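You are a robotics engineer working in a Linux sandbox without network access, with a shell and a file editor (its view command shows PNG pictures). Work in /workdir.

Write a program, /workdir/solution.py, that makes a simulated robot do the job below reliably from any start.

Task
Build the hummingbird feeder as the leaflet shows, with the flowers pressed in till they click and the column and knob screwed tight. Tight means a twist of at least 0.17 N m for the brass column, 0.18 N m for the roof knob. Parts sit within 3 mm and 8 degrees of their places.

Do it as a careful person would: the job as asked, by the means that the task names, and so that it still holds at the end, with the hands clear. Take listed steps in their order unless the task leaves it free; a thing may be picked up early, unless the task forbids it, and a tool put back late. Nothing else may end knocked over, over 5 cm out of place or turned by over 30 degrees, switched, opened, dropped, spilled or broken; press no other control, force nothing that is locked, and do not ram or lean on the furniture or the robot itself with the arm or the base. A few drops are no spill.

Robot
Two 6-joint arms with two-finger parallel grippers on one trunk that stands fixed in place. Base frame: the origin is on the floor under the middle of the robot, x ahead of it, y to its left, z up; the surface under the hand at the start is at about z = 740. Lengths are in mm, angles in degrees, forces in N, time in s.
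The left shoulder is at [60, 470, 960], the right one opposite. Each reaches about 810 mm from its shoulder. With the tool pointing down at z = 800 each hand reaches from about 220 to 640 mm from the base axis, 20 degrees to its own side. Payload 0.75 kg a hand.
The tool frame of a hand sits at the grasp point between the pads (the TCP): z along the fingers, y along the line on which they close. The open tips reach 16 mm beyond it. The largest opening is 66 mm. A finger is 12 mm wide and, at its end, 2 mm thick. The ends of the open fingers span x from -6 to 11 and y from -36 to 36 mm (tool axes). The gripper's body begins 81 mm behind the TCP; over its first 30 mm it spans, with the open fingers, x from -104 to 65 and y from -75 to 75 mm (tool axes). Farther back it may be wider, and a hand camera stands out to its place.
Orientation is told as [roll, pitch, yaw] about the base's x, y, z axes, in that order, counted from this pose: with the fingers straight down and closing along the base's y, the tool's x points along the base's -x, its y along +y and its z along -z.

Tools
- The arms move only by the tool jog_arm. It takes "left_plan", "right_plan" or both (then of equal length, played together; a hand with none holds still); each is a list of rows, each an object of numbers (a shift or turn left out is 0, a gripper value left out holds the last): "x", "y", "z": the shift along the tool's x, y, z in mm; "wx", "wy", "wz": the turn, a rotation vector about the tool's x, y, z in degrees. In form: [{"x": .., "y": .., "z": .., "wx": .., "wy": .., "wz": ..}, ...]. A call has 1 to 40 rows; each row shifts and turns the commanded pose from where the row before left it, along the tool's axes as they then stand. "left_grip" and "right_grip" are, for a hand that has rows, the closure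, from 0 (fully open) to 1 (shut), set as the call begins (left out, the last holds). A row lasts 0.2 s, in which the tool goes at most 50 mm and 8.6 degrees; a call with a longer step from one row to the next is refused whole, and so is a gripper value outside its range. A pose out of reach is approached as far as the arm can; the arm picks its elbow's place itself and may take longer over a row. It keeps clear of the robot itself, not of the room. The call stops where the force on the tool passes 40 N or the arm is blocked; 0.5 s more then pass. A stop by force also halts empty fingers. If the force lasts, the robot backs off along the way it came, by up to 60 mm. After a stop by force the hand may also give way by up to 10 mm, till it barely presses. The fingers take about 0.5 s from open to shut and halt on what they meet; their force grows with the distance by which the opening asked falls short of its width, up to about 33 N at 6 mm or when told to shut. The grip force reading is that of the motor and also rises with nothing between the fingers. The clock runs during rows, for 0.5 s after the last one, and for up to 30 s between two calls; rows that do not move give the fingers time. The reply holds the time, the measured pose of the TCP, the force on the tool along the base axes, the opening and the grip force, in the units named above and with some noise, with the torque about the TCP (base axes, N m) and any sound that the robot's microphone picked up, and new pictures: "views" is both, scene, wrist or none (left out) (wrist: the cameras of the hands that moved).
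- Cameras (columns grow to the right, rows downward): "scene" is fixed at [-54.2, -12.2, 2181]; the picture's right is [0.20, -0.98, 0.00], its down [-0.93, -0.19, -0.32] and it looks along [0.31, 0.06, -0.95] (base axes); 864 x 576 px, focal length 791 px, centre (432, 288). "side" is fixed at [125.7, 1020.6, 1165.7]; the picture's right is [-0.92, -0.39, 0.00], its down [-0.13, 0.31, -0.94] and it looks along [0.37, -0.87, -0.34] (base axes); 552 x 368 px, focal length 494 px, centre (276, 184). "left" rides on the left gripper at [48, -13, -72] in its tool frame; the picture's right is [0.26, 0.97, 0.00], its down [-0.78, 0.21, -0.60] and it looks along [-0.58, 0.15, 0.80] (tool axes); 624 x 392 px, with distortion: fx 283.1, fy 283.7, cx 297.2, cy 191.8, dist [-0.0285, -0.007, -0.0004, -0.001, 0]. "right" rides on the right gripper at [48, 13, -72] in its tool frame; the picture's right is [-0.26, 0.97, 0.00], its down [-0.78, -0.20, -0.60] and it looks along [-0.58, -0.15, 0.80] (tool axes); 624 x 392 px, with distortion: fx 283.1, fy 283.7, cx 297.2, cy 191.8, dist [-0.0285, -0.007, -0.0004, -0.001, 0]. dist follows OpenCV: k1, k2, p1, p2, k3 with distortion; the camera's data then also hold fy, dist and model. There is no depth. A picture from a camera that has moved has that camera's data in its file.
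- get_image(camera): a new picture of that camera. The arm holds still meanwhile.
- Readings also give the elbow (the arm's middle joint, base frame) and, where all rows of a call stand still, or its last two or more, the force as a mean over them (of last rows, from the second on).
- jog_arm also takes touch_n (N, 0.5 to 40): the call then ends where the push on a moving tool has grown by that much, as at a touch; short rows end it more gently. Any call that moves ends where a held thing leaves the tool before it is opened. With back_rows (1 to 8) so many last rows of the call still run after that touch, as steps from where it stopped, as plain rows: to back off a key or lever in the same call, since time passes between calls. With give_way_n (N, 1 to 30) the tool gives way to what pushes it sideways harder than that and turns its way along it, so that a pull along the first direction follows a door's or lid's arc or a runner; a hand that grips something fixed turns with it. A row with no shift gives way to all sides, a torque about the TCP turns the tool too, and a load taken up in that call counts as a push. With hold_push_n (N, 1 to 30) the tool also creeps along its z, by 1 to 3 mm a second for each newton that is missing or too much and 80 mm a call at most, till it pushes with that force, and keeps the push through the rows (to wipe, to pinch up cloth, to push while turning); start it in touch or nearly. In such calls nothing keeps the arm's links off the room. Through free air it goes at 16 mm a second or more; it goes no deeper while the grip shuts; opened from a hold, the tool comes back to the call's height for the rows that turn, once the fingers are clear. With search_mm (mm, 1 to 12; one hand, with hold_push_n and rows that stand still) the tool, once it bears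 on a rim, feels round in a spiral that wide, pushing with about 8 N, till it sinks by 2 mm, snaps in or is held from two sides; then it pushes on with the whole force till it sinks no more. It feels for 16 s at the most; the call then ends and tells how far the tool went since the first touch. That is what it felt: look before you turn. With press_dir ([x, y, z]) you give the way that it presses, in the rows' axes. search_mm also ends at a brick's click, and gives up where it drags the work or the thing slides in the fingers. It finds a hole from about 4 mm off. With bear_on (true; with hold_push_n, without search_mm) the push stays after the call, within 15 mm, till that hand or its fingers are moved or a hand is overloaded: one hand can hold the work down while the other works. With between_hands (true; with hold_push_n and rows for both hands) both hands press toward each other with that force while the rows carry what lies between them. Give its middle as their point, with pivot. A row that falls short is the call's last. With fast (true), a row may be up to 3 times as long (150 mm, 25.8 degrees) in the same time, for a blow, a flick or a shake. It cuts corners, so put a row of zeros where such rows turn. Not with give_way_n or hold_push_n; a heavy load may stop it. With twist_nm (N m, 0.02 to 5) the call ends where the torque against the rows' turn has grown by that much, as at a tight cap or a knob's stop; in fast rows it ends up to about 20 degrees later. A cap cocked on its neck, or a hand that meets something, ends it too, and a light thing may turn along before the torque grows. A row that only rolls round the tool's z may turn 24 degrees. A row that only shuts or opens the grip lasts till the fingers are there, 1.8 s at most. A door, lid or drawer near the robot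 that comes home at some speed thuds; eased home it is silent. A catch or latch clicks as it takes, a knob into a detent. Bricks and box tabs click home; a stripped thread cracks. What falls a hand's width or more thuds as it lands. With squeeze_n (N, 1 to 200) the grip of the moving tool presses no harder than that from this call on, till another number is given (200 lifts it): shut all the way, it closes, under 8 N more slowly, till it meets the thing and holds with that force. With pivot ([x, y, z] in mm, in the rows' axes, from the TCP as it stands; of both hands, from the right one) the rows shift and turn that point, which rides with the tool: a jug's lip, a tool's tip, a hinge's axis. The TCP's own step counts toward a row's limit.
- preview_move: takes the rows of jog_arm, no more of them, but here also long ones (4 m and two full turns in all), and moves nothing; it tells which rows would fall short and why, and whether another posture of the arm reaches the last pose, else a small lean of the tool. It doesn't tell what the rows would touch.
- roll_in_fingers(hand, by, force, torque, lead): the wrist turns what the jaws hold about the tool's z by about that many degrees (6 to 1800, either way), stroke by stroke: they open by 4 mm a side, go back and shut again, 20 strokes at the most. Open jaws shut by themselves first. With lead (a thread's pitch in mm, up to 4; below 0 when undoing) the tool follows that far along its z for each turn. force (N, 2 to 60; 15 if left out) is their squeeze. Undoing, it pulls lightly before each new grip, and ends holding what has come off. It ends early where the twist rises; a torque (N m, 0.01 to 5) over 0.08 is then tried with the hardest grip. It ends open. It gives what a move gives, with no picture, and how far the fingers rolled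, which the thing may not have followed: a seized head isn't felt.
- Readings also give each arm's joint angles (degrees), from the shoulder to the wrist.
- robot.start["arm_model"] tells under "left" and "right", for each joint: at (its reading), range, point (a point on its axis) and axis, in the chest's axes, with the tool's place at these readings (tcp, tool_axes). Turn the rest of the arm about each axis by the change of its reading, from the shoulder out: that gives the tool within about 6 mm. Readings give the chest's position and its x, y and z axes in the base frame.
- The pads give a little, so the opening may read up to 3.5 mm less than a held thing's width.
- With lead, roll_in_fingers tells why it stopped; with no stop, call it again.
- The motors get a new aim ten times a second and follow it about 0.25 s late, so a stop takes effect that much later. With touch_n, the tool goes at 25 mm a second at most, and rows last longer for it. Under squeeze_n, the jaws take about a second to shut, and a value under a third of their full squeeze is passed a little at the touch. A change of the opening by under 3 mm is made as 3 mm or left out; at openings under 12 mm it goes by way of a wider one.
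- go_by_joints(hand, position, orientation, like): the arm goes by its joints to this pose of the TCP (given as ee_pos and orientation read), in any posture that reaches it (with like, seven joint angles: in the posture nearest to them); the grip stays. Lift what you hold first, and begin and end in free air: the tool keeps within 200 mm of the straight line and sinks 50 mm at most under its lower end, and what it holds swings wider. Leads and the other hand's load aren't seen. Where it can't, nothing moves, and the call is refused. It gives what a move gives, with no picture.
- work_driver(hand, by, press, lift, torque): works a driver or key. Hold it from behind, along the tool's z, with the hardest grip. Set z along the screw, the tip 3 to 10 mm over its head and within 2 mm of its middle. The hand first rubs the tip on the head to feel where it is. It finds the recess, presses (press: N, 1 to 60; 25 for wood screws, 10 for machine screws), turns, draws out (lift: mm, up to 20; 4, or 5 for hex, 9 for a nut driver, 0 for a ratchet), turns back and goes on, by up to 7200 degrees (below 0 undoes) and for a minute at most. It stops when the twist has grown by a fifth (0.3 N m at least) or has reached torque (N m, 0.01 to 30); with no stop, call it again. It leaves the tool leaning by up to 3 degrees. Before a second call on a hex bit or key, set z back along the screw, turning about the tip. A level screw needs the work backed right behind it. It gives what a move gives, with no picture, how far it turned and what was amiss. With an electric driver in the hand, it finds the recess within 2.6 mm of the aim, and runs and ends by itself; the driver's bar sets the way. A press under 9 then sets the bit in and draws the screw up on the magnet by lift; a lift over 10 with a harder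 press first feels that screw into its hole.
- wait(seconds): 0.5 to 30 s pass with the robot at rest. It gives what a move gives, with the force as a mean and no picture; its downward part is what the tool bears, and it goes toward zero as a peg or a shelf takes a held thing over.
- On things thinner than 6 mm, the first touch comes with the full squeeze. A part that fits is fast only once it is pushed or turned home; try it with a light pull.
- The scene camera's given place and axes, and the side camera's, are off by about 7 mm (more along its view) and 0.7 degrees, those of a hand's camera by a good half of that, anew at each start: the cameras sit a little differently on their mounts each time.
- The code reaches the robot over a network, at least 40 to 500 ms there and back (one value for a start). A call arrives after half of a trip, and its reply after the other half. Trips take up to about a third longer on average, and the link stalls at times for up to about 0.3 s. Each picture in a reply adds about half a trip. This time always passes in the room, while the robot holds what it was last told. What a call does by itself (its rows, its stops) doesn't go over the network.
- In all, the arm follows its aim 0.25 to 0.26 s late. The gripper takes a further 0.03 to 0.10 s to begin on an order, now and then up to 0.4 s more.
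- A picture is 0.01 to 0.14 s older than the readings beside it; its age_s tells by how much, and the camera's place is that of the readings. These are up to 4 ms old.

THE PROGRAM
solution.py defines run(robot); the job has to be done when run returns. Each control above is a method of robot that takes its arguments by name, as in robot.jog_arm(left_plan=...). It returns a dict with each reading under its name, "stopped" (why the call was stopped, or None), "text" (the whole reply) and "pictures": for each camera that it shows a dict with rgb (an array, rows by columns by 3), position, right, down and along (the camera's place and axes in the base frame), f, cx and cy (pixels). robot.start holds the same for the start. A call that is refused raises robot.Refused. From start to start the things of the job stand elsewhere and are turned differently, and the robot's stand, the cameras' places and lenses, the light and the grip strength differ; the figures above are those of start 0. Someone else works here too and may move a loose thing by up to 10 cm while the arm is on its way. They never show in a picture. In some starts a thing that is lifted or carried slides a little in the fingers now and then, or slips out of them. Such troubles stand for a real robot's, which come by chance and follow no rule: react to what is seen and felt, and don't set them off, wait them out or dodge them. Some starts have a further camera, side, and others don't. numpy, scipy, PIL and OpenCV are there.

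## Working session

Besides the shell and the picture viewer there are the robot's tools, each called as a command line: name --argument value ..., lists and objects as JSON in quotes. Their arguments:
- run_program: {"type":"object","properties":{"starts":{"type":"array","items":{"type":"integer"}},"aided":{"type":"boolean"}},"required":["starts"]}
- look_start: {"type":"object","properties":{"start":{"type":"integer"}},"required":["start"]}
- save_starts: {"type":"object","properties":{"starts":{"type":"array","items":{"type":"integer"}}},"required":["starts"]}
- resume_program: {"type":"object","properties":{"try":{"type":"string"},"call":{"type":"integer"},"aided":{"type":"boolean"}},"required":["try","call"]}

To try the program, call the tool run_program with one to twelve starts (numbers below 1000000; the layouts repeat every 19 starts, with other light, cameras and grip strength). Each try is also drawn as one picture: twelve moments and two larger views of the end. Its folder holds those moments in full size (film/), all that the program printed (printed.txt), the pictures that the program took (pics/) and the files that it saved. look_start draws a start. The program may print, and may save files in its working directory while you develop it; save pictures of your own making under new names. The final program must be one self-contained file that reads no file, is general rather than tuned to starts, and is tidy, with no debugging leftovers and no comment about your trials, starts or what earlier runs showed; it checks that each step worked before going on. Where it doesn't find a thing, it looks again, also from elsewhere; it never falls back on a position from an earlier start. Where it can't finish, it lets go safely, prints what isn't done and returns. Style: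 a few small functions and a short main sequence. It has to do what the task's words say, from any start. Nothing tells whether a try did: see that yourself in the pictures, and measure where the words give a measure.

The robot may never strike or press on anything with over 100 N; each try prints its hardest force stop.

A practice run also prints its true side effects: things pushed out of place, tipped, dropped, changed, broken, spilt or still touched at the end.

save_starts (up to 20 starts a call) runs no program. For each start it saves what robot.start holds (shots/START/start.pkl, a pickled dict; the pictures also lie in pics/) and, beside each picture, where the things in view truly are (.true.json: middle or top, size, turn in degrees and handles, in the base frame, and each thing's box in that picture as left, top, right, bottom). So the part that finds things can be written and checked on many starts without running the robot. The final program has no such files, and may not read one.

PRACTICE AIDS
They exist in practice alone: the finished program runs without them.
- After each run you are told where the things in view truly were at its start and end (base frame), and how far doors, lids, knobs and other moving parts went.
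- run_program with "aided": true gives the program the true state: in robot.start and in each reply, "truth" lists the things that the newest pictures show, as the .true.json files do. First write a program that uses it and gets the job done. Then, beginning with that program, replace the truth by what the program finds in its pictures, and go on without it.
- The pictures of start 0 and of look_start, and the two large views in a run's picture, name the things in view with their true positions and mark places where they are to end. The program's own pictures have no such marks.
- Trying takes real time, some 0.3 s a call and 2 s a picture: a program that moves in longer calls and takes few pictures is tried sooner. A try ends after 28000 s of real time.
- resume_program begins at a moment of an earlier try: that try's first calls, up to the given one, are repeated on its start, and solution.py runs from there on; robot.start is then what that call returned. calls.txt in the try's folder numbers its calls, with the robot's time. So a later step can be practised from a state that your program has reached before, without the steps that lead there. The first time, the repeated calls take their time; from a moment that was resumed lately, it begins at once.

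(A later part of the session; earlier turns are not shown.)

```bash
cd /workdir; cat src/d_parts.py src/d_search.py src/e_paths.py
```

```text
from c_arm import *  # BUILD


# ---------------------------------------------------------------- the parts

class Kind:
    """A sort of part: its shape (origin in the middle of the underside), symmetry, colour, the height and width at
    which it is gripped, and the tilts at which it can lie."""

    def __init__(self, name, solids, sides, colour, grip, width, tilts=(0,)):
        self.name, self.solids, self.sides, self.colour = name, solids, sides, np.array(colour, float)
        self.grip, self.width, self.tilts = grip, width, tilts
        self.lying = next((tilt for tilt in tilts if tilt), 0)
        self.skin, self.core = np.concatenate([solid.skin for solid in solids]), np.concatenate([solid.core for solid in solids])
        self.height, self.radius = self.skin[:, 2].max(), norm(self.skin[:, :2], axis=1).max()

    def plus(self, kind, T):
        """The feeder, with one more part on it at a pose. It is gripped by its stud."""
        return Kind('feeder', self.solids + [Placed(solid, T) for solid in kind.solids], 0, self.colour, STUD - 5, 7)

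    def resting(self, tilt, yaw):
        """A pose on the table, with the middle of the part over the origin."""
        T = spin('z', yaw) @ spin('y', tilt) @ lift(-self.height / 2)
        return lift(TABLE - apply(T, self.skin)[:, 2].min()) @ T


def hub(bottom, top):
    return Solid(13, bottom, 13, top, 'tw', 4, hole=Solid(6.5, -1, 6.5, top, 't', 4))


def cup(radius, height):
    return Solid(radius, 0, radius, height, 'bt', hole=Solid(radius - 3.5, 4, radius - 3.5, height, 't'))


PORTS = [(43, 0), (0, 43), (-43, 0), (0, -43)]
SPOKES = [Placed(Solid(2.5, 13, 2.5, 72, 'w'), lift(2.5) @ spin('z', angle) @ spin('y', 90)) for angle in (0, 90, 180, 270)]
POST, STUD = 152, 169.5
FOOT = Kind('foot', [Solid(59.6, 0, 59.6, 11.5, 'bt'), Solid(6, 11.5, 6, POST, 'tw', 4), Solid(3.6, POST, 3.6, STUD, 'tw')], 4, (58, 82, 29), 135, 12)
MOAT = Kind('ant moat', [cup(40, 20), hub(4, 34)], 4, (14, 45, 58), 28, 26)
SPACER = Kind('spacer', [Solid(15, 0, 15, 34, hole=Solid(8.8, -1, 8.8, 34, 't'))], 0, (150, 110, 40), 26, 30, (0, 90))
PERCH = Kind('perch ring', [Solid(78, 2.5, 78, 3, 't', hole=Solid(72, -1, 72, 3, 't')), hub(0, 20), *SPOKES], 4, (40, 32, 14), 16, 26)
BASIN = Kind('basin', [cup(61, 28), hub(4, 28)], 4, (152, 127, 80), 22, 26)
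COVER = Kind('cover', [Solid(63, 0, 63, 5, 'bt'), hub(5, 20)] + [Solid(4.5, 2, 4.5, 5, 't', at=at) for at in PORTS], 4, (186, 44, 10), 16, 26)
ROOF = Kind('roof', [Solid(67.7, 0, 67.7, 3, 'bt'), Solid(67.7, 3, 13, 21, ''), Solid(13, 21, 13, 34, hole=Solid(4.5, 0, 4.5, 34, 't'))], 0, (48, 132, 63), 31, 26)
FLOWER = Kind('flower', [Solid(3.5, 0, 3.5, 12, 'bw'), Solid(7.6, 12, 7.6, 22, 'bw')]
              + [Solid(5.2, 22.4, 5.2, 24.6, 'bt', at=at) for at in ring(8.7, 0, 6)[:, :2]], 6, (225, 168, 42), 24, 28, (0, 65, 180))
COLUMN = Kind('column', [Solid(11, 0, 11, 55, sides=6), Solid(4, 0, 4, 9, 'b'), Solid(3.5, 55, 3.3, 83.5, 'tw')], 6, (180, 120, 8), 27, 23, (90, 0))
KNOB = Kind('knob', [Solid(8.8, 0, 8.8, 6, 'bw'), Solid(13.2, 6, 13.2, 17, sides=8), Solid(13.2, 17, 1.9, 30, 't', 8)], 8, (200, 46, 20), 14, 27, (0, 90, 139))
KINDS = [FOOT, MOAT, PERCH, BASIN, COVER, ROOF, SPACER, COLUMN, KNOB] + 4 * [FLOWER]


class Part:
    def __init__(self, kind, T):
        self.kind, self.pose = kind, T

    def shape(self):
        return self.kind.solids, self.pose

    def points(self):
        return apply(self.pose, self.kind.skin)

    def middle(self):
        return apply(self.pose, UP * self.kind.height / 2)
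from d_parts import *  # BUILD


# ---------------------------------------------------------------- finding things

CELL, STEP = 2.0, 3.0
XS, YS = np.arange(170, 720, CELL), np.arange(-700, 660, CELL)
RIM = 42  # cells that are left out at the grid's border


def likeness(rgb, colour):
    """How well colours agree with one, from 0 to 1, whatever the light."""
    rgb, colour = rgb + 8., colour + 8.
    total = rgb.sum(-1)
    off = ((rgb / total[..., None] - colour / colour.sum()) ** 2).sum(-1) / .06 ** 2 + (np.log(total / colour.sum()) / .5) ** 2
    return 1 / (1 + off / 2)


def layer(views, height):
    """Lays the views on a level plane: gives their mean colour, the edges that they agree on, and their number.

    An edge is a complex number with twice the angle of its normal.
    """
    count = colour = slope = np.float32(0)
    for view in views:
        H = view.lens @ inv(view.camera)[:3] @ [[0, CELL, XS[0]], [CELL, 0, YS[0]], [0, 0, TABLE + height], [0, 0, 1]]
        tone, seen = (cv2.warpPerspective(image, H, (len(YS), len(XS)), flags=cv2.INTER_LINEAR | cv2.WARP_INVERSE_MAP)
                      for image in (view.tone, view.clear))
        seen[np.hypot(XS[:, None] - view.eye[0], YS - view.eye[1]) > 1.6 * (view.eye[2] - TABLE - height)] = 0
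        change = cv2.merge([cv2.Sobel(tone, -1, 0, 1), cv2.Sobel(tone, -1, 1, 0)])
        strength = np.sqrt(cv2.blur(np.einsum('ijk,ijk->ij', change, change), (3, 3)) + 600)
        count, colour, slope = count + seen, colour + tone * seen[..., None], slope + change * (seen / strength)[..., None]
    share = 1 / np.maximum(count, 1).astype(np.float32)[..., None]
    return (colour * share) ** 2 / 255, (((slope[..., :3] + 1j * slope[..., 3:]) * share) ** 2).sum(2), count


def gather(stack, points, weights):
    """The weighted mean of a stack of layers at some points, for every place of these points' origin on the grid."""
    total = 0
    for (x, y, z), weight in zip(points, weights):
        i, j, k = RIM + round(x / CELL), RIM + round(y / CELL), int(np.clip(round((z - TABLE) / STEP), 0, len(stack) - 1))
        total = total + weight * stack[k][i:i + len(XS) - 2 * RIM, j:j + len(YS) - 2 * RIM]
    return total.real / len(points)


def fitness(kind, T, edges, colours):
    """How well a part's outline from above and its colour fit the layers, with the part at every cell of the grid."""
    eye = apply(inv(T), 1e5 * UP)
    lines = np.concatenate([solid.edges(eye) for solid in kind.solids])
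    level = (np.abs(lines[:, 3:] @ T[2, :3]) < .7) & (apply(T, lines[:, :3])[:, 2] < TABLE + 45)
    lines = lines[level & ~hidden(kind.solids, lines[:, :3], eye)]
    lines, core = lines[::1 + len(lines) // 70], kind.core[kind.core[:, 2] < 80][::1 + len(kind.core) // 20]
    along = (lines[:, 3:] @ T[:2, :3].T @ [1, -1j]).astype(np.complex64)
    around = ring(min(80, max(kind.radius, kind.height / 3) + 9), TABLE + 8, 12)
    return (gather(edges, apply(T, lines[:, :3]), -along ** 2)
            + gather(colours, apply(T, core), [1.2] * len(core)) - gather(colours, around, [1] * 12))


def guesses(kind, layers, count, taken):
    """Likely places of a part that aren't taken, some for each way it can lie; for each place, the poses to try there."""
    edges, colours = [edges for colour, edges, n in layers], [likeness(colour, kind.colour).astype(np.float32) for colour, edges, n in layers]
    groups = [[lift(rise) @ kind.resting(tilt, yaw) for rise in ((0, 8) if kind.radius < 20 else (0,))
               for yaw in np.arange(0, 360 if tilt % 180 else 360 / (kind.sides or 360), 15)] for tilt in kind.tilts]
    scores = [np.array([fitness(kind, T, edges, colours) for T in poses]) for poses in groups]
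    cells = np.stack(np.meshgrid(XS[RIM:-RIM], YS[RIM:-RIM], 0, indexing='ij'), -1)[:, :, 0]

    def tries(near):
        return [pose(cells[near][score[k][near].argmax()]) @ poses[k] for poses, score in zip(groups, scores)
                for k in np.argsort(-score[:, near].max(1))[:6]]

    def places(best):
        for _ in range(60):
            distance = norm(cells - cells.reshape(-1, 3)[best.argmax()], axis=2)
            best[distance < kind.radius + 6] = -1
            yield tries(distance < 13)

    for score in scores:
        yield from itertools.islice((poses for poses in places(score.max(0)) if not clash(Part(kind, poses[0]), taken())), count)


def fit(solids, guess, pivot, shots, spread, sigmas=(3, 2, 1.5, 1, 1), blockers=()):
    """Like align, with the spread told in the axes of another frame."""
    offset = inv(pivot) @ guess
    T, score = align([Placed(solid, offset) for solid in solids], pivot, shots, spread, sigmas, blockers)
    return T @ offset, score


def colour_match(kind, T, views):
    core = apply(T, kind.core)
    found = [likeness(sample(view.rgb, view.project(core)[None])[0], kind.colour)[view.sees(core)] for view in views]
    return np.concatenate(found + [[0]]).mean()


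def confirm(kind, T, views):
    """Fits a part to the views that show it; gives how well its edges and its colour agree, and its pose."""
    middle = apply(T, UP * kind.height / 2)
    views = [view for view in views if view.sees(apply(T, kind.core)).any() and norm(view.eye - middle) < 480]
    rock = .5 if kind.radius > 20 else 3
    shots = [(view, HERE) for view in views]
    T, score = fit(kind.solids, slide(kind.solids, T, shots, 8)[0], pose(middle), shots, [3, 3, 2, rock, rock, 7])
    return score * min(1, colour_match(kind, T, views) / .45) ** .5, T


def clash(part, others):
    """Whether a part would lie in the same place as one of the others."""
    inner = [apply(thing.pose, np.r_[thing.kind.core, np.outer(np.linspace(.1, .9, 7), UP * thing.kind.height)]) for thing in (part, *others)]
    return any(cKDTree(points).query(inner[0])[0].min() < 8 or norm(part.middle() - other.middle()) < other.kind.radius
               for other, points in zip(others, inner[1:]))


def identify(kind, poses, views):
    """The best fit from any of these poses, with its score."""
    score, T = 0, poses[0]
    for k, guess in enumerate(poses):
        if k < 6 or score < .62:
            score, T = max((score, T), confirm(kind, guess, views), key=first)
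    return max([(score, T)] + [confirm(kind, T @ spin('z', side * 120 / kind.sides), views) for side in (-1, 1) if kind.sides], key=first)


def search(kinds, views, known=()):
    """Finds parts of these kinds in the views, away from the known parts."""
    layers, found = [layer(views, height) for height in np.arange(0, 46, STEP)], list(known)
    search.options = []  # DEV
    for kind in dict.fromkeys(kinds):
        options, wanted = [], kinds.count(kind)
        for poses in guesses(kind, layers, 2 + wanted, lambda: found + [Part(kind, T) for score, T in options]):
            options.append(identify(kind, poses, views))
            if sum(score > .58 for score, T in options) >= wanted:
                break
        search.options += [(score, Part(kind, T)) for score, T in options]  # DEV
        for score, T in sorted(options, key=first, reverse=True):
            if wanted and score > .45 and not clash(Part(kind, T), found):
                found.append(Part(kind, T))
                found[-1].score = score  # DEV
                wanted -= 1
    return found[len(known):]


def without(view, parts):
    """The view with these parts covered up."""
    clear = view.clear.copy()
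    for part, solid in ((part, solid) for part in parts for solid in part.kind.solids):
        pixels = view.project(apply(part.pose, solid.skin))
        if np.abs(pixels).max() < 2000:
            cv2.fillConvexPoly(clear, cv2.convexHull(pixels.astype(np.int32)), 0)
    view = copy.copy(view)
    view.clear = cv2.erode(clear, np.ones((7, 7)))
    return view


def clutter(views, parts):
    """Points on whatever else stands on the table: edges that the views agree on, and patches of strong colour."""
    views, heights = [without(view, parts) for view in views], np.arange(-9, 100, STEP)
    strength = np.array([np.abs(cv2.blur(edges.real, (3, 3)) + 1j * cv2.blur(edges.imag, (3, 3))) * (count > 2.5) - 1 / np.maximum(count, 1)
                         for colour, edges, count in (layer(views, height) for height in heights)], np.float32)
    colour, edges, count = layer(views, 8)
    vivid = np.ptp(colour, axis=2) * (count > 1.5)
    vivid = cv2.morphologyEx(np.uint8(vivid > 42 + np.percentile(vivid[count > 3.5], 35)), cv2.MORPH_OPEN, np.ones((4, 4)))
    k, i, j = np.nonzero((strength > .25) & (strength >= maximum_filter(strength, (9, 1, 1))))
    points, strength, votes = np.c_[XS[i], YS[j], TABLE + heights[k]], strength[k, i, j], 0
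    kept = (heights[k] > 12) & (cv2.distanceTransform(1 - vivid, cv2.DIST_L2, 3)[i, j] * CELL < heights[k] - 12)
    for view in views:
        u, v = np.clip(view.project(points), 0, view.size - 1).astype(int).T
        best = np.zeros_like(view.clear)
        np.maximum.at(best, (v, u), strength)
        votes = votes + view.clear[v, u] * np.where(strength > .85 * cv2.dilate(best, np.ones((3, 3)))[v, u], 1, -1.5)
    points, (i, j) = points[kept & (votes >= 3)], np.nonzero(vivid[::2, ::2])
    return np.r_[points[cKDTree(points).query_ball_point(points, 7, return_length=True) >= 7], np.c_[XS[2 * i], YS[2 * j], 0 * i + TABLE + 7]]
from d_search import *  # BUILD


# ---------------------------------------------------------------- finding a way

USUAL = np.array([0, 0, 90, 0, 60, 0])
CRUISE = 800.0  # the loose parts are lower than this


def heading(arm, point, tilt=0.0, swing=0.0, roll=0.0):
    """The tool at a point: tilted from straight down to point away from the shoulder, swung sideways, rolled about itself."""
    point = np.array(point, float)
    return pose(point) @ spin('z', bearing(point - arm.shoulder) + swing) @ spin('y', -tilt) @ DOWN @ spin('z', roll + swing)


def facing(arm, point, distance, *angles):
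    """The pose from which the hand's camera sees a point well."""
    return heading(arm, point, *angles) @ pose([.3 * distance, 0, -distance])


def strain(arm, T):
    """How awkward a pose is for an arm: 0 if it is easy, infinite if it is out of reach."""
    spare = arm.reach_left(T)
    if spare < 7 or T[2, 2] > -.3:
        return np.inf
    q = arm.solve(T, USUAL)
    if (q < LOWEST).any() or (q > HIGHEST).any() or abs(q[4]) < 10:
        return np.inf
    return max(0, 45 - spare) ** 2 / 60 + max(0, 25 - abs(q[4])) + max(0, abs(q[5]) - 60) / 10 + max(0, abs(q[3]) - 45) / 10


class Room:
    """What a moving hand has to keep away from."""

    def __init__(self, job, arm, but=None):
        self.arm, self.wall, self.floor, self.failed = arm, job.wall, job.floor, job.failed
        self.things = cKDTree(np.concatenate([job.clutter] + [part.points() for part in job.parts if part not in (arm.load, arm.other.load, but)]))
        self.partner = cKDTree(arm.other.points(arm.other.q))

    def gap(self, points):
        return min(60, self.things.query(points, distance_upper_bound=60)[0].min())

    def wall_gap(self, points):
        """The room left to the leaflets, which lean back, and to the robot's stand."""
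        x, z = points[:, 0], points[:, 2]
        return min((self.wall + .25 * (z - TABLE) - x).min(), np.maximum(x - 200, z - 880).min())

    def gaps(self, points):
        """The room left to the things, the other arm, the floor of this move and the walls."""
        return np.array([self.gap(points), min(90, self.partner.query(points, distance_upper_bound=90)[0].min()) - 25,
                         points[:, 2].min() - self.floor, self.wall_gap(points)])

    def hardship(self, T, width, above):
        """How awkward and how cramped it is for the hand to come down to a pose, and whether that has failed before."""
        cost = strain(self.arm, T)
        if cost == np.inf:
            return cost
        fingers, body = apply(T, np.concatenate(both_fingers(FINGER_POINTS, width))), self.arm.points(self.arm.solve(T, USUAL), fingers=False)
        near = [min(self.gap(points), points[:, 2].min() - TABLE + spare) for points, spare in ((fingers, 9), (body, 5))]
        return (max(cost, strain(self.arm, lift(above) @ T)) + 1.5 * max(0, 11 - near[0]) ** 2 + .2 * max(0, 26 - near[1]) ** 2
                + .2 * max(0, 10 - self.wall_gap(body)) ** 2 + 25 * sum(norm((T - F) * [70, 70, 70, 1]) < 25 for F in self.failed))

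    def raised(self, T, height, pull):
        """A pose at this height over T, drawn toward the shoulder as far as the reach demands and by `pull` more."""
        T = lift(max(0, height - T[2, 3])) @ T
        wrist = T[:3, 3] - HAND * T[:3, 2] - self.arm.shoulder
        excess = norm(wrist[:2]) - np.sqrt((STRETCH - 15) ** 2 - wrist[2] ** 2)
        return pose(-unit(wrist * [1, 1, 0]) * (max(0, excess) + pull)) @ T

    def way(self, goal):
        """Joint angles that lead from where the arm is to a pose."""
        arm, start, found = self.arm, self.arm.tool(), []
        end = arm.solve(goal, USUAL)
        enough = np.minimum(25, np.minimum(self.gaps(arm.points(arm.q)), self.gaps(arm.points(end))) - 2)
        for pulls, height in itertools.product(((0, 0), (0, 80), (80, 0), (90, 90), (180, 180)), (0, 880, 940, 1000, 1060, 1120)):
            over = [self.raised(T, height, pull) for T, pull in zip((start, goal), pulls)]
            stops = [arm.q, arm.solve(over[0]), arm.solve(over[1], end), end]
            path = [q for a, b in zip(stops, stops[1:]) for q in np.linspace(a, b, 2 + int(np.abs((b - a) * [1, 1, 1, .5, .5, .4]).max() / 3))[1:]]
            found.append(((self.gaps(np.concatenate([arm.points(q) for q in path])) - enough).min(), path))
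            if found[-1][0] >= 0:
                break
        spare, path = max(found, key=first)
        if spare < -10:
            raise Trouble(f'no free way for the {arm.side} hand')
        return path


# ---------------------------------------------------------------- choosing grasps and places

TILTS = np.arange(-180, 180, 5)


def grasp(kind, tilt):
    """A pose of the tool in a part's frame, with the fingers closing along y. Untilted, it can roll about the part's axis."""
    return lift(kind.grip) @ spin('y', -tilt) @ DOWN @ inv(PAD if tilt else lift(PAD[2, 3]))


def turned(T, sides):
    return [T @ spin('z', angle) for angle in np.arange(0, 360, 360 / (sides or 24))]


def facets(kind, T):
    """A part's frame, turned about its axis in all the ways in which the fingers can close along y."""
    if 25 < lean(T) < 160:
        return turned(T @ spin('z', bearing(T[2, :2])), 2)
    return turned(T @ spin('z', 30 * (kind.sides == 6)), kind.sides)


def free_sites(job, part):
    """A few places on the table, well apart, where a part can be put down."""
    others = np.concatenate([job.clutter] + [other.points() for other in job.parts if other is not part])
    grid = np.array(list(itertools.product(np.arange(job.edge + part.kind.radius + 20, job.wall - part.kind.radius - 40, 10), range(-420, 421, 10))))
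    room = cKDTree(others[:, :2]).query(grid)[0] - max(part.kind.radius, part.kind.height / 2)
    farthest = np.max([norm(grid - arm.shoulder[:2], axis=1) for arm in job.arms], 0)
    merit, sites = np.where(room > 15, np.minimum(room, 70) - np.maximum(farthest, 580) / 4, -np.inf), []
    while len(sites) < 7 and merit.max() > -np.inf:
        sites.append(pose([*grid[merit.argmax()], 0]))
        merit[norm(grid - sites[-1][:2, 3], axis=1) < 80] = -np.inf
    return sites


def plan(job, part, goals, above, preference):
    """The arm and the grasp to take a part with, the pose to bring it to, and whether that is one of the goals.

    If no grasp serves well both where the part lies and at a goal, it is first brought to a free place on the table.
    """
    kind, rooms = part.kind, [Room(job, arm, but=part) for arm in job.arms]

    def costs(frames, above):
        table = np.array([[[room.hardship(F @ grasp(kind, tilt), kind.width + 9, above) for F in frames] for tilt in TILTS] for room in rooms])
        return table.min(2), np.array(frames)[table.argmin(2)]

    (here, frames), (there, ends) = costs(facets(kind, part.pose), 40), costs(goals, above)
    routes = [(here + there + preference(TILTS), ends)]
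    if routes[0][0].min() > 45 and part is not job.feeder:
        rests = [kind.resting(0, 0)] + [kind.resting(kind.lying, yaw) for yaw in range(0, 360, 45) if lean(part.pose) > 25]
        stops = [costs(turned(site @ T, 12) if lean(T) < 25 else facets(kind, site @ T), 35) for site in free_sites(job, part) for T in rests]
        onward = [(cost + there + preference(TILTS)).min() for cost, stop in stops]
        onward = [min([last] + [(cost + other).min() + 40 + rest for (other, _), rest in zip(stops, onward)]) for (cost, _), last in zip(stops, onward)]
        routes += [(here + cost + 40 + rest, stop) for (cost, stop), rest in zip(stops, onward)]
    total, goals = min(routes, key=lambda route: route[0].min())
    best = np.unravel_index(total.argmin(), total.shape)
    if total[best] > 400:
        raise Trouble(f'no way to grasp the {kind.name}')
    arm, turn = job.arms[best[0]], inv(part.pose) @ frames[best]
    G = turn @ grasp(kind, TILTS[best[1]])
    print('  plan', kind.name, arm.side, 'tilt', TILTS[best[1]], 'final' if goals is ends else goals[best][:3, 3].round(), 'cost %.0f here %.0f' % (total[best], here[best]), arm.solve(part.pose @ G, USUAL).round(), arm.solve(goals[best] @ inv(turn) @ G, USUAL).round())  # DEV
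    return arm, G, goals[best] @ inv(turn), goals is ends


def building_site(job, for_screwing):
    """Where the feeder is best slid to: over free table, to where both hands can work on it, or one from straight above."""
    now, others = job.feeder.pose[:2, 3], [part for part in job.parts if part is not job.feeder]
    grid = np.array([now, *itertools.product(np.arange(job.edge + 65, job.wall - 75, 8), range(-160, 261, 8))])
    things = cKDTree(np.concatenate([job.clutter] + [part.points() for part in others])[:, :2])
    way = things.query(now + np.linspace(.1, 1, 15)[:, None, None] * (grid - now))[0]
    far = np.array([norm(grid - arm.shoulder[:2], axis=1) for arm in job.arms])
    cost = 5 * np.maximum(0, min(72, things.query(now)[0]) - way.min(0)) ** 2 + 10 * (grid != now).any(1) + norm(grid - now, axis=1) / 15
    if for_screwing:
        cost += np.maximum(0, far.min(0) - 520) ** 2 / 10 + np.maximum(0, far.max(0) - 620) ** 2 / 150
    else:
        cost += (np.maximum(0, far - 585) ** 2).sum(0) / 100 + 25 * (far.min(0) > 535)
    for part in others:
        needed = 90 if part.kind is MOAT else 115 if part.kind is SPACER else 135 if part.kind.radius < 20 else 165
        cost += np.maximum(0, needed - norm(grid - part.middle()[:2], axis=1)) ** 2 / 25
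    print('  site', now, '->', grid[cost.argmin()], far[:, cost.argmin()].round(), cost.min().round(), cost[0].round())  # DEV
    return grid[cost.argmin()]


def vantage(job, arm, point, distance, tilts):
    """A pose from which this arm looks at a point, with the hand clear of everything."""
    room, options = Room(job, arm), []
    for tilt, swing, back in itertools.product(tilts, range(-60, 61, 15), (0, 40, 90, 160, 250)):
        T = facing(arm, point, distance + back, tilt, swing, -swing)
        if strain(arm, T) < np.inf:
            options.append((strain(arm, T) + abs(swing) / 10 + back / 3 + 2 * max(0, 30 - room.gaps(arm.points(arm.solve(T, USUAL))).min()), T))
    return min(options, key=first, default=(0, None))[1]
```

```bash
cd /workdir; cat src/f_job.py src/g_steps.py src/h_build.py; echo ------; cat solution.py exp.py
```

```text
from e_paths import *  # BUILD


# ---------------------------------------------------------------- knowing where things are

SURVEY = [((400, -30), 20, 0, 0), ((490, 70), 27, 28, 55), ((340, 110), 20, -90, -60), ((400, 200), 18, 75, 100), ((520, 260), 27, -22, -30),
          ((350, 330), -10, 0, -100), ((450, 400), 24, -65, 40), ((500, 500), 21, 45, -45), ((360, 500), -8, 0, 10)]


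class Job:
    """The arms, and what is known of the table: the loose parts, the feeder among them, and what else stands there."""

    def __init__(self, robot):
        self.robot = robot
        self.arms = left, right = Arm(robot, 'left'), Arm(robot, 'right')
        left.other, right.other = right, left
        self.parts, self.feeder, self.clutter = [], None, np.zeros((1, 3))
        self.edge, self.wall, self.floor = 300.0, 590.0, 915.0
        self.failed = []  # poses of the tool from which a step went wrong

    def travel(self, arm, T, **options):
        arm.jog(arm.rows(Room(self, arm).way(T)), **options)

    def park(self, arm):
        T = heading(arm, (330, .9 * arm.shoulder[1], 1020))
        if norm(arm.miss(T)) > 40:
            self.travel(arm, T)

    def look_at(self, arm, point, distance, tilts):
        """A view of a point from this arm, in a list that is empty if it can't get there."""
        T = vantage(self, arm, point, distance, tilts)
        if T is None:
            return []
        self.travel(arm, T)
        return [arm.look()]

    def survey(self, offset=0):
        """Views of the whole table."""
        views = []
        for arm in self.arms:
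            self.park(arm.other)
            side = np.sign(arm.shoulder[1])
            for (x, y), tilt, swing, roll in SURVEY:
                self.travel(arm, facing(arm, (x - offset, side * (y + offset), TABLE), 270, tilt, side * swing, side * roll))
                views.append(arm.look())
        return views

    def take_stock(self, views):
        """Finds all the parts, and sets the heights so that they stand on the table."""
        self.parts = search(KINDS, views)
        if len(self.parts) < len(KINDS):
            return False
        sag = np.median([part.pose[2, 3] for part in self.parts if part.kind.radius > 30]) - TABLE
        for arm in self.arms:
            arm.errors[14] -= sag
        for view in views:
            view.locate()
        for part in self.parts:
            part.pose = lift(-sag) @ part.pose
        self.feeder, self.clutter, self.floor = self.parts[0], clutter(views, self.parts), CRUISE
        self.edge = min(part.middle()[0] for part in self.parts) - 20
        self.wall = max(part.points()[:, 0].max() for part in self.parts) + 20
        return True

    def part(self, kind):
        """The loose part of this kind that is nearest to the feeder."""
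        return min((part for part in self.parts if part.kind is kind), key=lambda part: norm(part.middle() - self.feeder.middle()))

    def track(self, views, blockers=()):
        """Corrects the feeder's pose; returns how well it fits the views."""
        solids, shots = self.feeder.kind.solids, [(view, HERE) for view in views]
        T, score = align(solids, slide(solids, self.feeder.pose, shots, 7, blockers)[0], shots, [3, 3, .1, .1, .1, 2], (3, 2, 1.5, 1, 1), blockers)
        print('  track', (T - self.feeder.pose)[:2, 3], twist(inv(self.feeder.pose) @ T)[5].round(1), round(score, 2))  # DEV
        if score < .38:
            raise Trouble('the feeder is not where it was')
        self.feeder.pose = T
        return score

    def views_round(self, point, distance, tilts):
        views = []
        for arm in self.arms:
            if norm((point - arm.shoulder)[:2]) < 760:
                self.park(arm.other)
                views += [view for tilt in tilts for view in self.look_at(arm, point, distance, [tilt, tilt + 10])]
        return views

    def find_feeder(self):
        """Looks for the feeder round where it was."""
        solids, shots = self.feeder.kind.solids, [(view, HERE) for view in self.views_round(self.feeder.middle(), 230, [35])]
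        near = [slide(solids, pose([x, y, 0]) @ self.feeder.pose, shots, 15) for x, y in itertools.product(range(-120, 121, 24), repeat=2)]
        fits = [align(solids, T @ spin('z', yaw), shots, [5, 5, .1, .1, .1, 8], (5, 4, 3, 2, 1.5, 1, 1))
                for T, score in sorted(near, key=lambda found: -found[1])[:3] for yaw in range(-45, 45, 15)]
        self.feeder.pose = max(fits, key=lambda found: found[1])[0]
        print('  found feeder', self.feeder.pose[:3, 3], round(max(f[1] for f in fits), 2))  # DEV
        self.track([view for view, carrier in shots])

    def find(self, part):
        """Looks for a part round where it was last, then all over the table."""
        others, middle = [other for other in self.parts if other is not part], np.r_[part.middle()[:2], TABLE]
        for look in (lambda: self.views_round(middle, 210, [0, 25]), self.survey, lambda: self.survey(20)):
            views = look()
            self.shots = views  # DEV
            for found in search([part.kind], views, others):
                print('  found', part.kind.name, found.pose[:3, 3], round(lean(found.pose)), round(found.score, 2))  # DEV
                part.pose = found.pose
                return
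        raise Trouble(f'the {part.kind.name} is nowhere to be seen')
from f_job import *  # BUILD


# ---------------------------------------------------------------- handling parts

def take_hold(job, arm, part, G):
    """Looks at a part from close by, and grips it."""
    kind = part.kind
    job.park(arm.other)
    job.travel(arm, part.pose @ G @ lift(-65), opening=OPEN)
    view = arm.look()
    if part is job.feeder:
        job.track([view])
    else:
        T, score = fit(kind.solids, part.pose, pose(part.middle()), [(view, HERE)], [3, 3, .7, .5, .5, 4], (4, 3, 2, 1.5, 1, 1))
        print('  seen', twist(inv(part.pose) @ T), round(score, 2), round(colour_match(kind, T, [view]), 2))  # DEV
        if score < .35 or colour_match(kind, T, [view]) < .2:
            raise Trouble(f'the {kind.name} is not where it was')
        part.pose = T
    T = part.pose @ G
    job.failed.append(T)
    arm.move(T @ lift(-25), opening=kind.width + 9)
    arm.settle(T @ lift(-25), 1.2, 4)
    arm.move(T, step=8)
    miss = arm.settle(T, height=1.5)
    if norm(miss) > 6:
        raise Trouble(f'something keeps the fingers from the {kind.name}')
    arm.grip(0)
    print('  gripped', arm.width, miss, arm.miss(T)[:3])  # DEV
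    arm.load, arm.hold = part, untwist(twist(inv(arm.tool()) @ T) * [1, 0, 1, 0, 1, 0]) @ inv(G)
    check_width(arm)
    job.failed.pop()


def check_width(arm):
    if not -4.5 < arm.width - arm.load.kind.width < 3.5:
        raise Trouble(f'the {arm.load.kind.name} is not in the fingers')


def check_hold(arm):
    """Looks at how the load sits in the fingers."""
    check_width(arm)
    view, before = arm.look(), arm.hold
    for slips in ([0], itertools.product((-5, 0, 5), (0,), (0, 5), (0,), (-24, -12, 0, 12, 24), (0,))):
        arm.hold, score = max((fit(arm.load.kind.solids, PAD @ untwist(np.zeros(6) + slip) @ inv(PAD) @ before, PAD, [(view, view.tool)],
                                   [2, .3, 2, .5, 3, .5]) for slip in slips), key=lambda found: found[1])
        print('  hold', twist(inv(before) @ arm.hold), round(score, 2), arm.width)  # DEV
        if score > .5:
            break
    if score < .3:
        raise Trouble(f'the {arm.load.kind.name} has shifted in the fingers')
    return view


def release(arm):
    """Opens the fingers a little, and draws them back."""
    part = arm.load
    part.pose = arm.tool() @ arm.hold
    arm.grip(part.kind.width + 10)
    arm.load = None
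    arm.move(arm.tool() @ lift(-45), step=15)
    arm.move(lift(20) @ arm.tool() @ lift(-30), opening=OPEN)


def peck(arm, T, depth):
    """Sets the load down lightly at T; tells whether it sank this deep."""
    arm.settle(lift(4) @ T, tries=3)
    asked = -depth - 1.5
    arm.move(lift(asked) @ T, step=2)
    level = before = arm.miss(T)[2]
    log = [arm.miss(T)[:3].round(1)]  # DEV
    for _ in range(3):
        if level < -depth:
            break
        arm.push(-4 * UP, step=2)
        asked, before, level = asked - 4, level, arm.miss(T)[2]
        log.append(level.round(1))  # DEV
        if level > before - 1:
            break
    print('   peck', *log, arm.reply[arm.side + '_wrist_force'])  # DEV
    arm.excess = level - asked
    return level < -depth


def feel_in(arm, T, depth):
    """Pecks at T and round it until the load sinks in."""
    for k in range(14):
        aim = pose(.45 * k ** .5 * spin('z', 137.5 * k)[:3, 0]) @ T
        if peck(arm, aim, depth):
            return
        arm.move(lift(4 + arm.excess) @ aim, step=4)
    raise Trouble(f'the {arm.load.kind.name} does not go in')


def set_down(job, arm, goal):
    job.travel(arm, lift(35) @ goal @ inv(arm.hold))
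    check_hold(arm)
    peck(arm, goal @ inv(arm.hold), 3)
    arm.push(min(6, arm.excess) * .6 * UP)
    part = arm.load
    release(arm)
    part.pose = lift(goal[2, 3] - part.pose[2, 3]) @ part.pose


def fetch(job, part, goals, above, preference):
    """Takes a part so that it can be brought to one of the goals; returns the arm and that goal."""
    for _ in range(4):
        arm, G, goal, final = plan(job, part, goals, above, preference)
        take_hold(job, arm, part, G)
        arm.move(lift(45) @ arm.tool())
        check_width(arm)
        if final:
            return arm, goal
        set_down(job, arm, goal)
    raise Trouble(f'the {part.kind.name} does not come to hand')


def present(job, part, places, above, preference):
    """Holds a part over one of some places on the feeder and checks both by eye; returns the arm and the place."""
    arm, goal = fetch(job, part, [job.feeder.pose @ place for place in places], above, preference)
    place = inv(job.feeder.pose) @ goal
    job.travel(arm, lift(above) @ goal @ inv(arm.hold))
    own = check_hold(arm)
    views = job.look_at(arm.other, goal[:3, 3] + UP * above / 2, 120, [45, 55])
    job.shots = [own] + views  # DEV
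    job.track([own] + views, [(part.kind.solids, arm.tool() @ arm.hold)])
    before = arm.hold  # DEV
    arm.hold, score = align(part.kind.solids, arm.hold, [(view, arm.tool()) for view in views], [.7, .3, .7, .3, .3, .1], (3, 2, 1.5, 1, 1), [job.feeder.shape()])
    print('  observed', twist(inv(before) @ arm.hold)[:3], round(score, 2))  # DEV
    return arm, place


def add(job, part, place):
    """Notes that a part now belongs to the feeder."""
    job.parts.remove(part)
    job.feeder.kind = job.feeder.kind.plus(part.kind, place)


def drag(arm, goal):
    """Slides the heavy feeder over the table, taking about half of its weight."""
    start = arm.tool()
    for _ in range(12):
        if arm.reply[arm.side + '_wrist_force'][2] < -8 or arm.miss(start)[2] > 2:
            break
        arm.push(4 * UP)
    for _ in range(40):
        miss = -arm.miss(goal @ inv(arm.hold))
        print('   drag', miss.round(1), arm.reply[arm.side + '_wrist_force'], arm.width)  # DEV
        if norm(miss[:2]) < 4 and abs(miss[5]) < 3:
            break
        share = min(.8, 25 / norm(miss[:2]), 12 / abs(miss[5]))
        arm.push([*miss[:2] * share, min(0, miss[2] + 2) / 2], miss[5] * share * UP, step=4)
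    arm.slack = np.zeros(6)
    arm.push(arm.tool()[:3, 3] - arm.tool(arm.aim)[:3, 3] + 5 * UP, step=5)
from g_steps import *  # BUILD


# ---------------------------------------------------------------- the steps of the leaflet

def look_round(job):
    for offset in (0, 20, -15):
        views = job.survey(offset)
        if calibrate(job.arms, views) and job.take_stock(views):
            job.views = views  # DEV
            return
    raise Trouble('not all parts were found')


def move_feeder(job, for_screwing):
    feeder, site = job.feeder, building_site(job, for_screwing)
    yaw = bearing(feeder.pose[:, 0])
    turn = 0 if for_screwing else wrap(45 - yaw, 90)
    if norm(site - feeder.pose[:2, 3]) > 4 or abs(turn) > 20:
        level, goal = feeder.pose[2, 3], pose([*site, feeder.pose[2, 3]], (yaw + turn) * UP)
        arm, G, *_ = plan(job, feeder, facets(feeder.kind, goal), 10, lambda tilt: abs(tilt - 30))
        take_hold(job, arm, feeder, G)
        drag(arm, goal)
        release(arm)
        feeder.pose = pose([*feeder.pose[:2, 3], level], bearing(feeder.pose[:, 0]) * UP)
        job.track([arm.look()] + job.look_at(arm.other, apply(feeder.pose, 130 * UP), 120, [40]))


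def thread_on(job, part, level):
    """Lowers a part with a hole down the square post."""
    tilt = 50 if level < 60 else 10
    arm, place = present(job, part, turned(lift(POST), part.kind.sides), 40, lambda tilts: abs(tilts - tilt) / 3)
    T = job.feeder.pose @ place @ inv(arm.hold)
    arm.settle(lift(26) @ T, 1.2, 4)
    arm.move(lift(6) @ T, step=4)
    feel_in(arm, T, 4.5)
    T, height = pose([*arm.miss(T)[:2], 0]) @ T, arm.miss(T)[2]
    body = apply(inv(arm.hold), BODY)
    low = max(level + 1, STUD + 6 - body[norm(body[:, :2], axis=1) < 20, 2].min(initial=999)) - POST
    for height in np.linspace(height, low, 2 + int((height - low) / 25))[1:]:
        arm.move(lift(height) @ T, step=5)
    print('  lowered', round(low + POST - level), arm.miss(T))  # DEV
    release(arm)
    add(job, part, lift(level - POST) @ place)
    job.track([arm.look(), arm.other.look()])
------
import sys
sys.path.insert(0,'/workdir')
from exp import *
def run(robot):
    R=Logged(robot);job=Job(R);job.views=job.survey();ok=calibrate(job.arms,job.views);job.floor=CRUISE;job.ok=ok
    save(job,'survey')
from devkit import *
from h_build import *
def tr(R,name): return [(t['centre'],t['yaw'],t['tilt']) for t in R.truth if name in t['name']]
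def tryit(job,part,f):
    for k in range(3):
        try: return f()
        except Trouble as t:
            print('TROUBLE',t)
            for a in job.arms:
                if a.load: a.grip(66);a.load=None
                a.move(lift(30)@a.tool(),opening=66)
            job.find_feeder() if 'feeder' in str(t) or 'foot' in str(t) else job.find(part)
    raise Trouble('gave up')
```

```bash
cd /workdir; cat devkit.py sw.py t4.py
```

```text
"""dev harness: logging robot wrapper, checkpoints, overlays"""
import sys,pickle,os,time,glob
sys.path.insert(0,'/workdir/src')
import numpy as np,cv2
np.set_printoptions(precision=2,suppress=True,linewidth=220)
class Logged:
    def __init__(s,robot,n0=0):
        s._r=robot;s.start=robot.start;s.Refused=robot.Refused;s.n=n0;s.f=open('calls.log','w');s.truth=robot.start.get('truth');s.clock=robot.start['clock']
    def remarks(s,rep):
        return ' / '.join(l for l in rep['text'].split('\n') if not l.startswith(('left_','right_','clock','chest','left joints','right joints','truth','stops so far')))
    def __getattr__(s,name):
        if name.startswith('_'): raise AttributeError(name)
        def f(**kw):
            s.n+=1;rep=getattr(s._r,name)(**kw);s.clock=rep.get('clock',s.clock)
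            if rep.get('truth'): s.truth=rep['truth']
            h=kw.get('hand') or kw.get('camera') or ('left' if 'left_plan' in kw else 'right')
            k={a:(len(b) if a.endswith('_plan') else b) for a,b in kw.items()}
            print(s.n,round(s.clock,1),name,k,'|',*[rep.get(h+x) for x in('_ee_pos','_orientation','_wrist_force','_moment','_width','_finger_force')],'|',rep.get('stopped'),s.remarks(rep),file=s.f,flush=True)
            return rep
        return f
def save(job,name):
    r=job.robot
    class P(pickle.Pickler):
        def persistent_id(s,o): return 'robot' if o is r else o.name if type(o).__name__=='Kind' else None
    for a in job.arms: a.reply={k:v for k,v in a.reply.items() if k!='pictures'}
    P(open(f'state_{name}.pkl','wb')).dump((r.n,job));print('== checkpoint',name,'call',r.n,'t',round(r.clock))
def load(robot,path):
    import d_parts as D
    KN={k.name:k for k in vars(D).values() if isinstance(k,D.Kind)}
    class U(pickle.Unpickler):
        def persistent_load(s,k): return robot if k=='robot' else KN[k]
    n,job=U(open(path,'rb')).load()
    for p in job.parts: p.kind=KN[p.kind.name]
    if robot is not None: robot.n=n
    return job
def overlay(view,items,name=None,scale=2):
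    from a_geometry import apply
    im=cv2.resize(view.rgb,None,fx=scale,fy=scale,interpolation=cv2.INTER_CUBIC)
    for S,T in items:
        X,U,N=view.outline(S,T,[o for o in items if o[0] is not S])
        for u in U: cv2.circle(im,tuple((((u+.5)*scale-.5)*16).astype(int)),12,(0,255,255),-1,cv2.LINE_AA,4)
    if name: cv2.imwrite(name,im[...,::-1])
    return im
TN={'feeder foot':'FOOT','ant moat':'MOAT','bamboo spacer':'SPACER','perch ring':'PERCH','nectar basin':'BASIN','feeder cover':'COVER','feeder roof':'ROOF','feeder flower':'FLOWER','brass column':'COLUMN','roof knob':'KNOB'}
def truth_parts(things):
    import d_parts as D
    out=[]
    for t in things:
        if t['name'] in TN:
            k=getattr(D,TN[t['name']]);out.append(D.Part(k,D.pose(t['centre'])@D.spin('z',t['yaw'])@D.spin('y',t['tilt'])@D.lift(-t['size'][2]/2)))
    return out
def layout(n):
    import json
    th={}
    for f in sorted(glob.glob(f'/workdir/shots/{n%19}/pics/*.true.json')):
        for t in json.load(open(f))['things']: th[(t['name'],tuple(t['centre']))]=t
    return list(th.values())
from exp import *
import time
PATHS={0:'runs/008_start0',7:'runs/024_start7',**{n:f'runs/025_start{n}' for n in(3,5,6,11,14,16,17)}}
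def J(n):
    job=load(None,f'/tmp/s{n}/state_survey.pkl')
    for v in job.views: v.lens=np.r_[np.c_[np.diag(v.focal),v.middle],[UP]]
    return job
def istrue(n,k,T):
    import d_parts as DP
    m=apply(T,UP*k.height/2);return any(getattr(DP,TN.get(t['name'],'POST')) is k and norm((m-t['centre'])[:2])<14 and abs(lean(T)-t['tilt'])<20 for t in layout(n))
def crops(views,kind,T,n=6,half=(110,80),scale=4):
    m=apply(T,UP*kind.height/2);ims=[]
    for v in sorted(views,key=lambda v:norm(v.eye-m)):
        u=v.project(m[None])[0]
        if v.sees(m[None])[0] and len(ims)<n:
            im=overlay(v,[(kind.solids,T)],scale=scale);ims.append(cv2.getRectSubPix(im,(2*half[0],2*half[1]),tuple(u*scale)))
    return np.hstack(ims+[ims[0]*0]*(n-len(ims)))[...,::-1]
KN={k.name:k for k in KINDS}
def found(n): return [Part(KN[k],T) for k,T in pickle.load(open(f'/tmp/F{n}.pkl','rb'))]
def topview(P,F,label=''):
    im=np.zeros((205,620),np.float32);P=P[np.argsort(P[:,2])];i=((640-P[:,0])/2).astype(int);j=((600-P[:,1])/2).astype(int);ok=(i>=0)&(i<205)&(j>=0)&(j<620)
    im[i[ok],j[ok]]=P[ok,2]-TABLE
    im=cv2.applyColorMap(np.clip(im/80*255,0,255).astype(np.uint8),cv2.COLORMAP_TURBO)*(im>0)[...,None].astype(np.uint8)
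    for p in F: cv2.polylines(im,[cv2.convexHull((([600,640]-p.points()[:,1::-1])/2).astype(np.int32))],True,(120,120,120))
    cv2.putText(im,label,(3,15),0,.6,(255,255,255));return im
from sw import *
for n in map(int,sys.argv[1:]):
    old=J(n);job=Job.__new__(Job);job.arms=old.arms;job.parts=found(n);job.feeder=job.parts[0];job.clutter=clutter(old.views,job.parts);job.floor=CRUISE;job.failed=[]
    job.edge=min(p.middle()[0] for p in job.parts)-20;job.wall=max(p.points()[:,0].max() for p in job.parts)+20
    print('== start',n,round(job.edge),round(job.wall));f=job.feeder
    f.pose=pose([*building_site(job,False),740],[0,0,45])
    def go(kind,places,above,pref,seat):
        p=job.part(kind);t=time.time()
        for k in range(4):
            arm,G,goal,final=plan(job,p,[f.pose@x for x in places],above,pref)
            if final: break
            p.pose=goal
        add(job,p,seat)
        if time.time()-t>4: print('   t',round(time.time()-t))
    for kind,level in((MOAT,18),(SPACER,52),(PERCH,86),(BASIN,106),(COVER,134)):
        go(kind,turned(lift(POST),kind.sides),40,lambda t:abs(t-(50 if level<60 else 10))/3,lift(level))
    for at in PORTS: go(FLOWER,turned(pose([*at,127]),0),40,lambda t:abs(t)/3,pose([*at,127]))
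    f.pose=pose([*building_site(job,True),740],[0,0,45])
    up=lambda t:np.where(t==0,0,np.inf)
    go(COLUMN,turned(lift(154),0),40,up,lift(154));go(ROOF,turned(lift(192),0),60,lambda t:abs(t)/3,lift(192));go(KNOB,turned(lift(226),0),25,up,lift(226))
```

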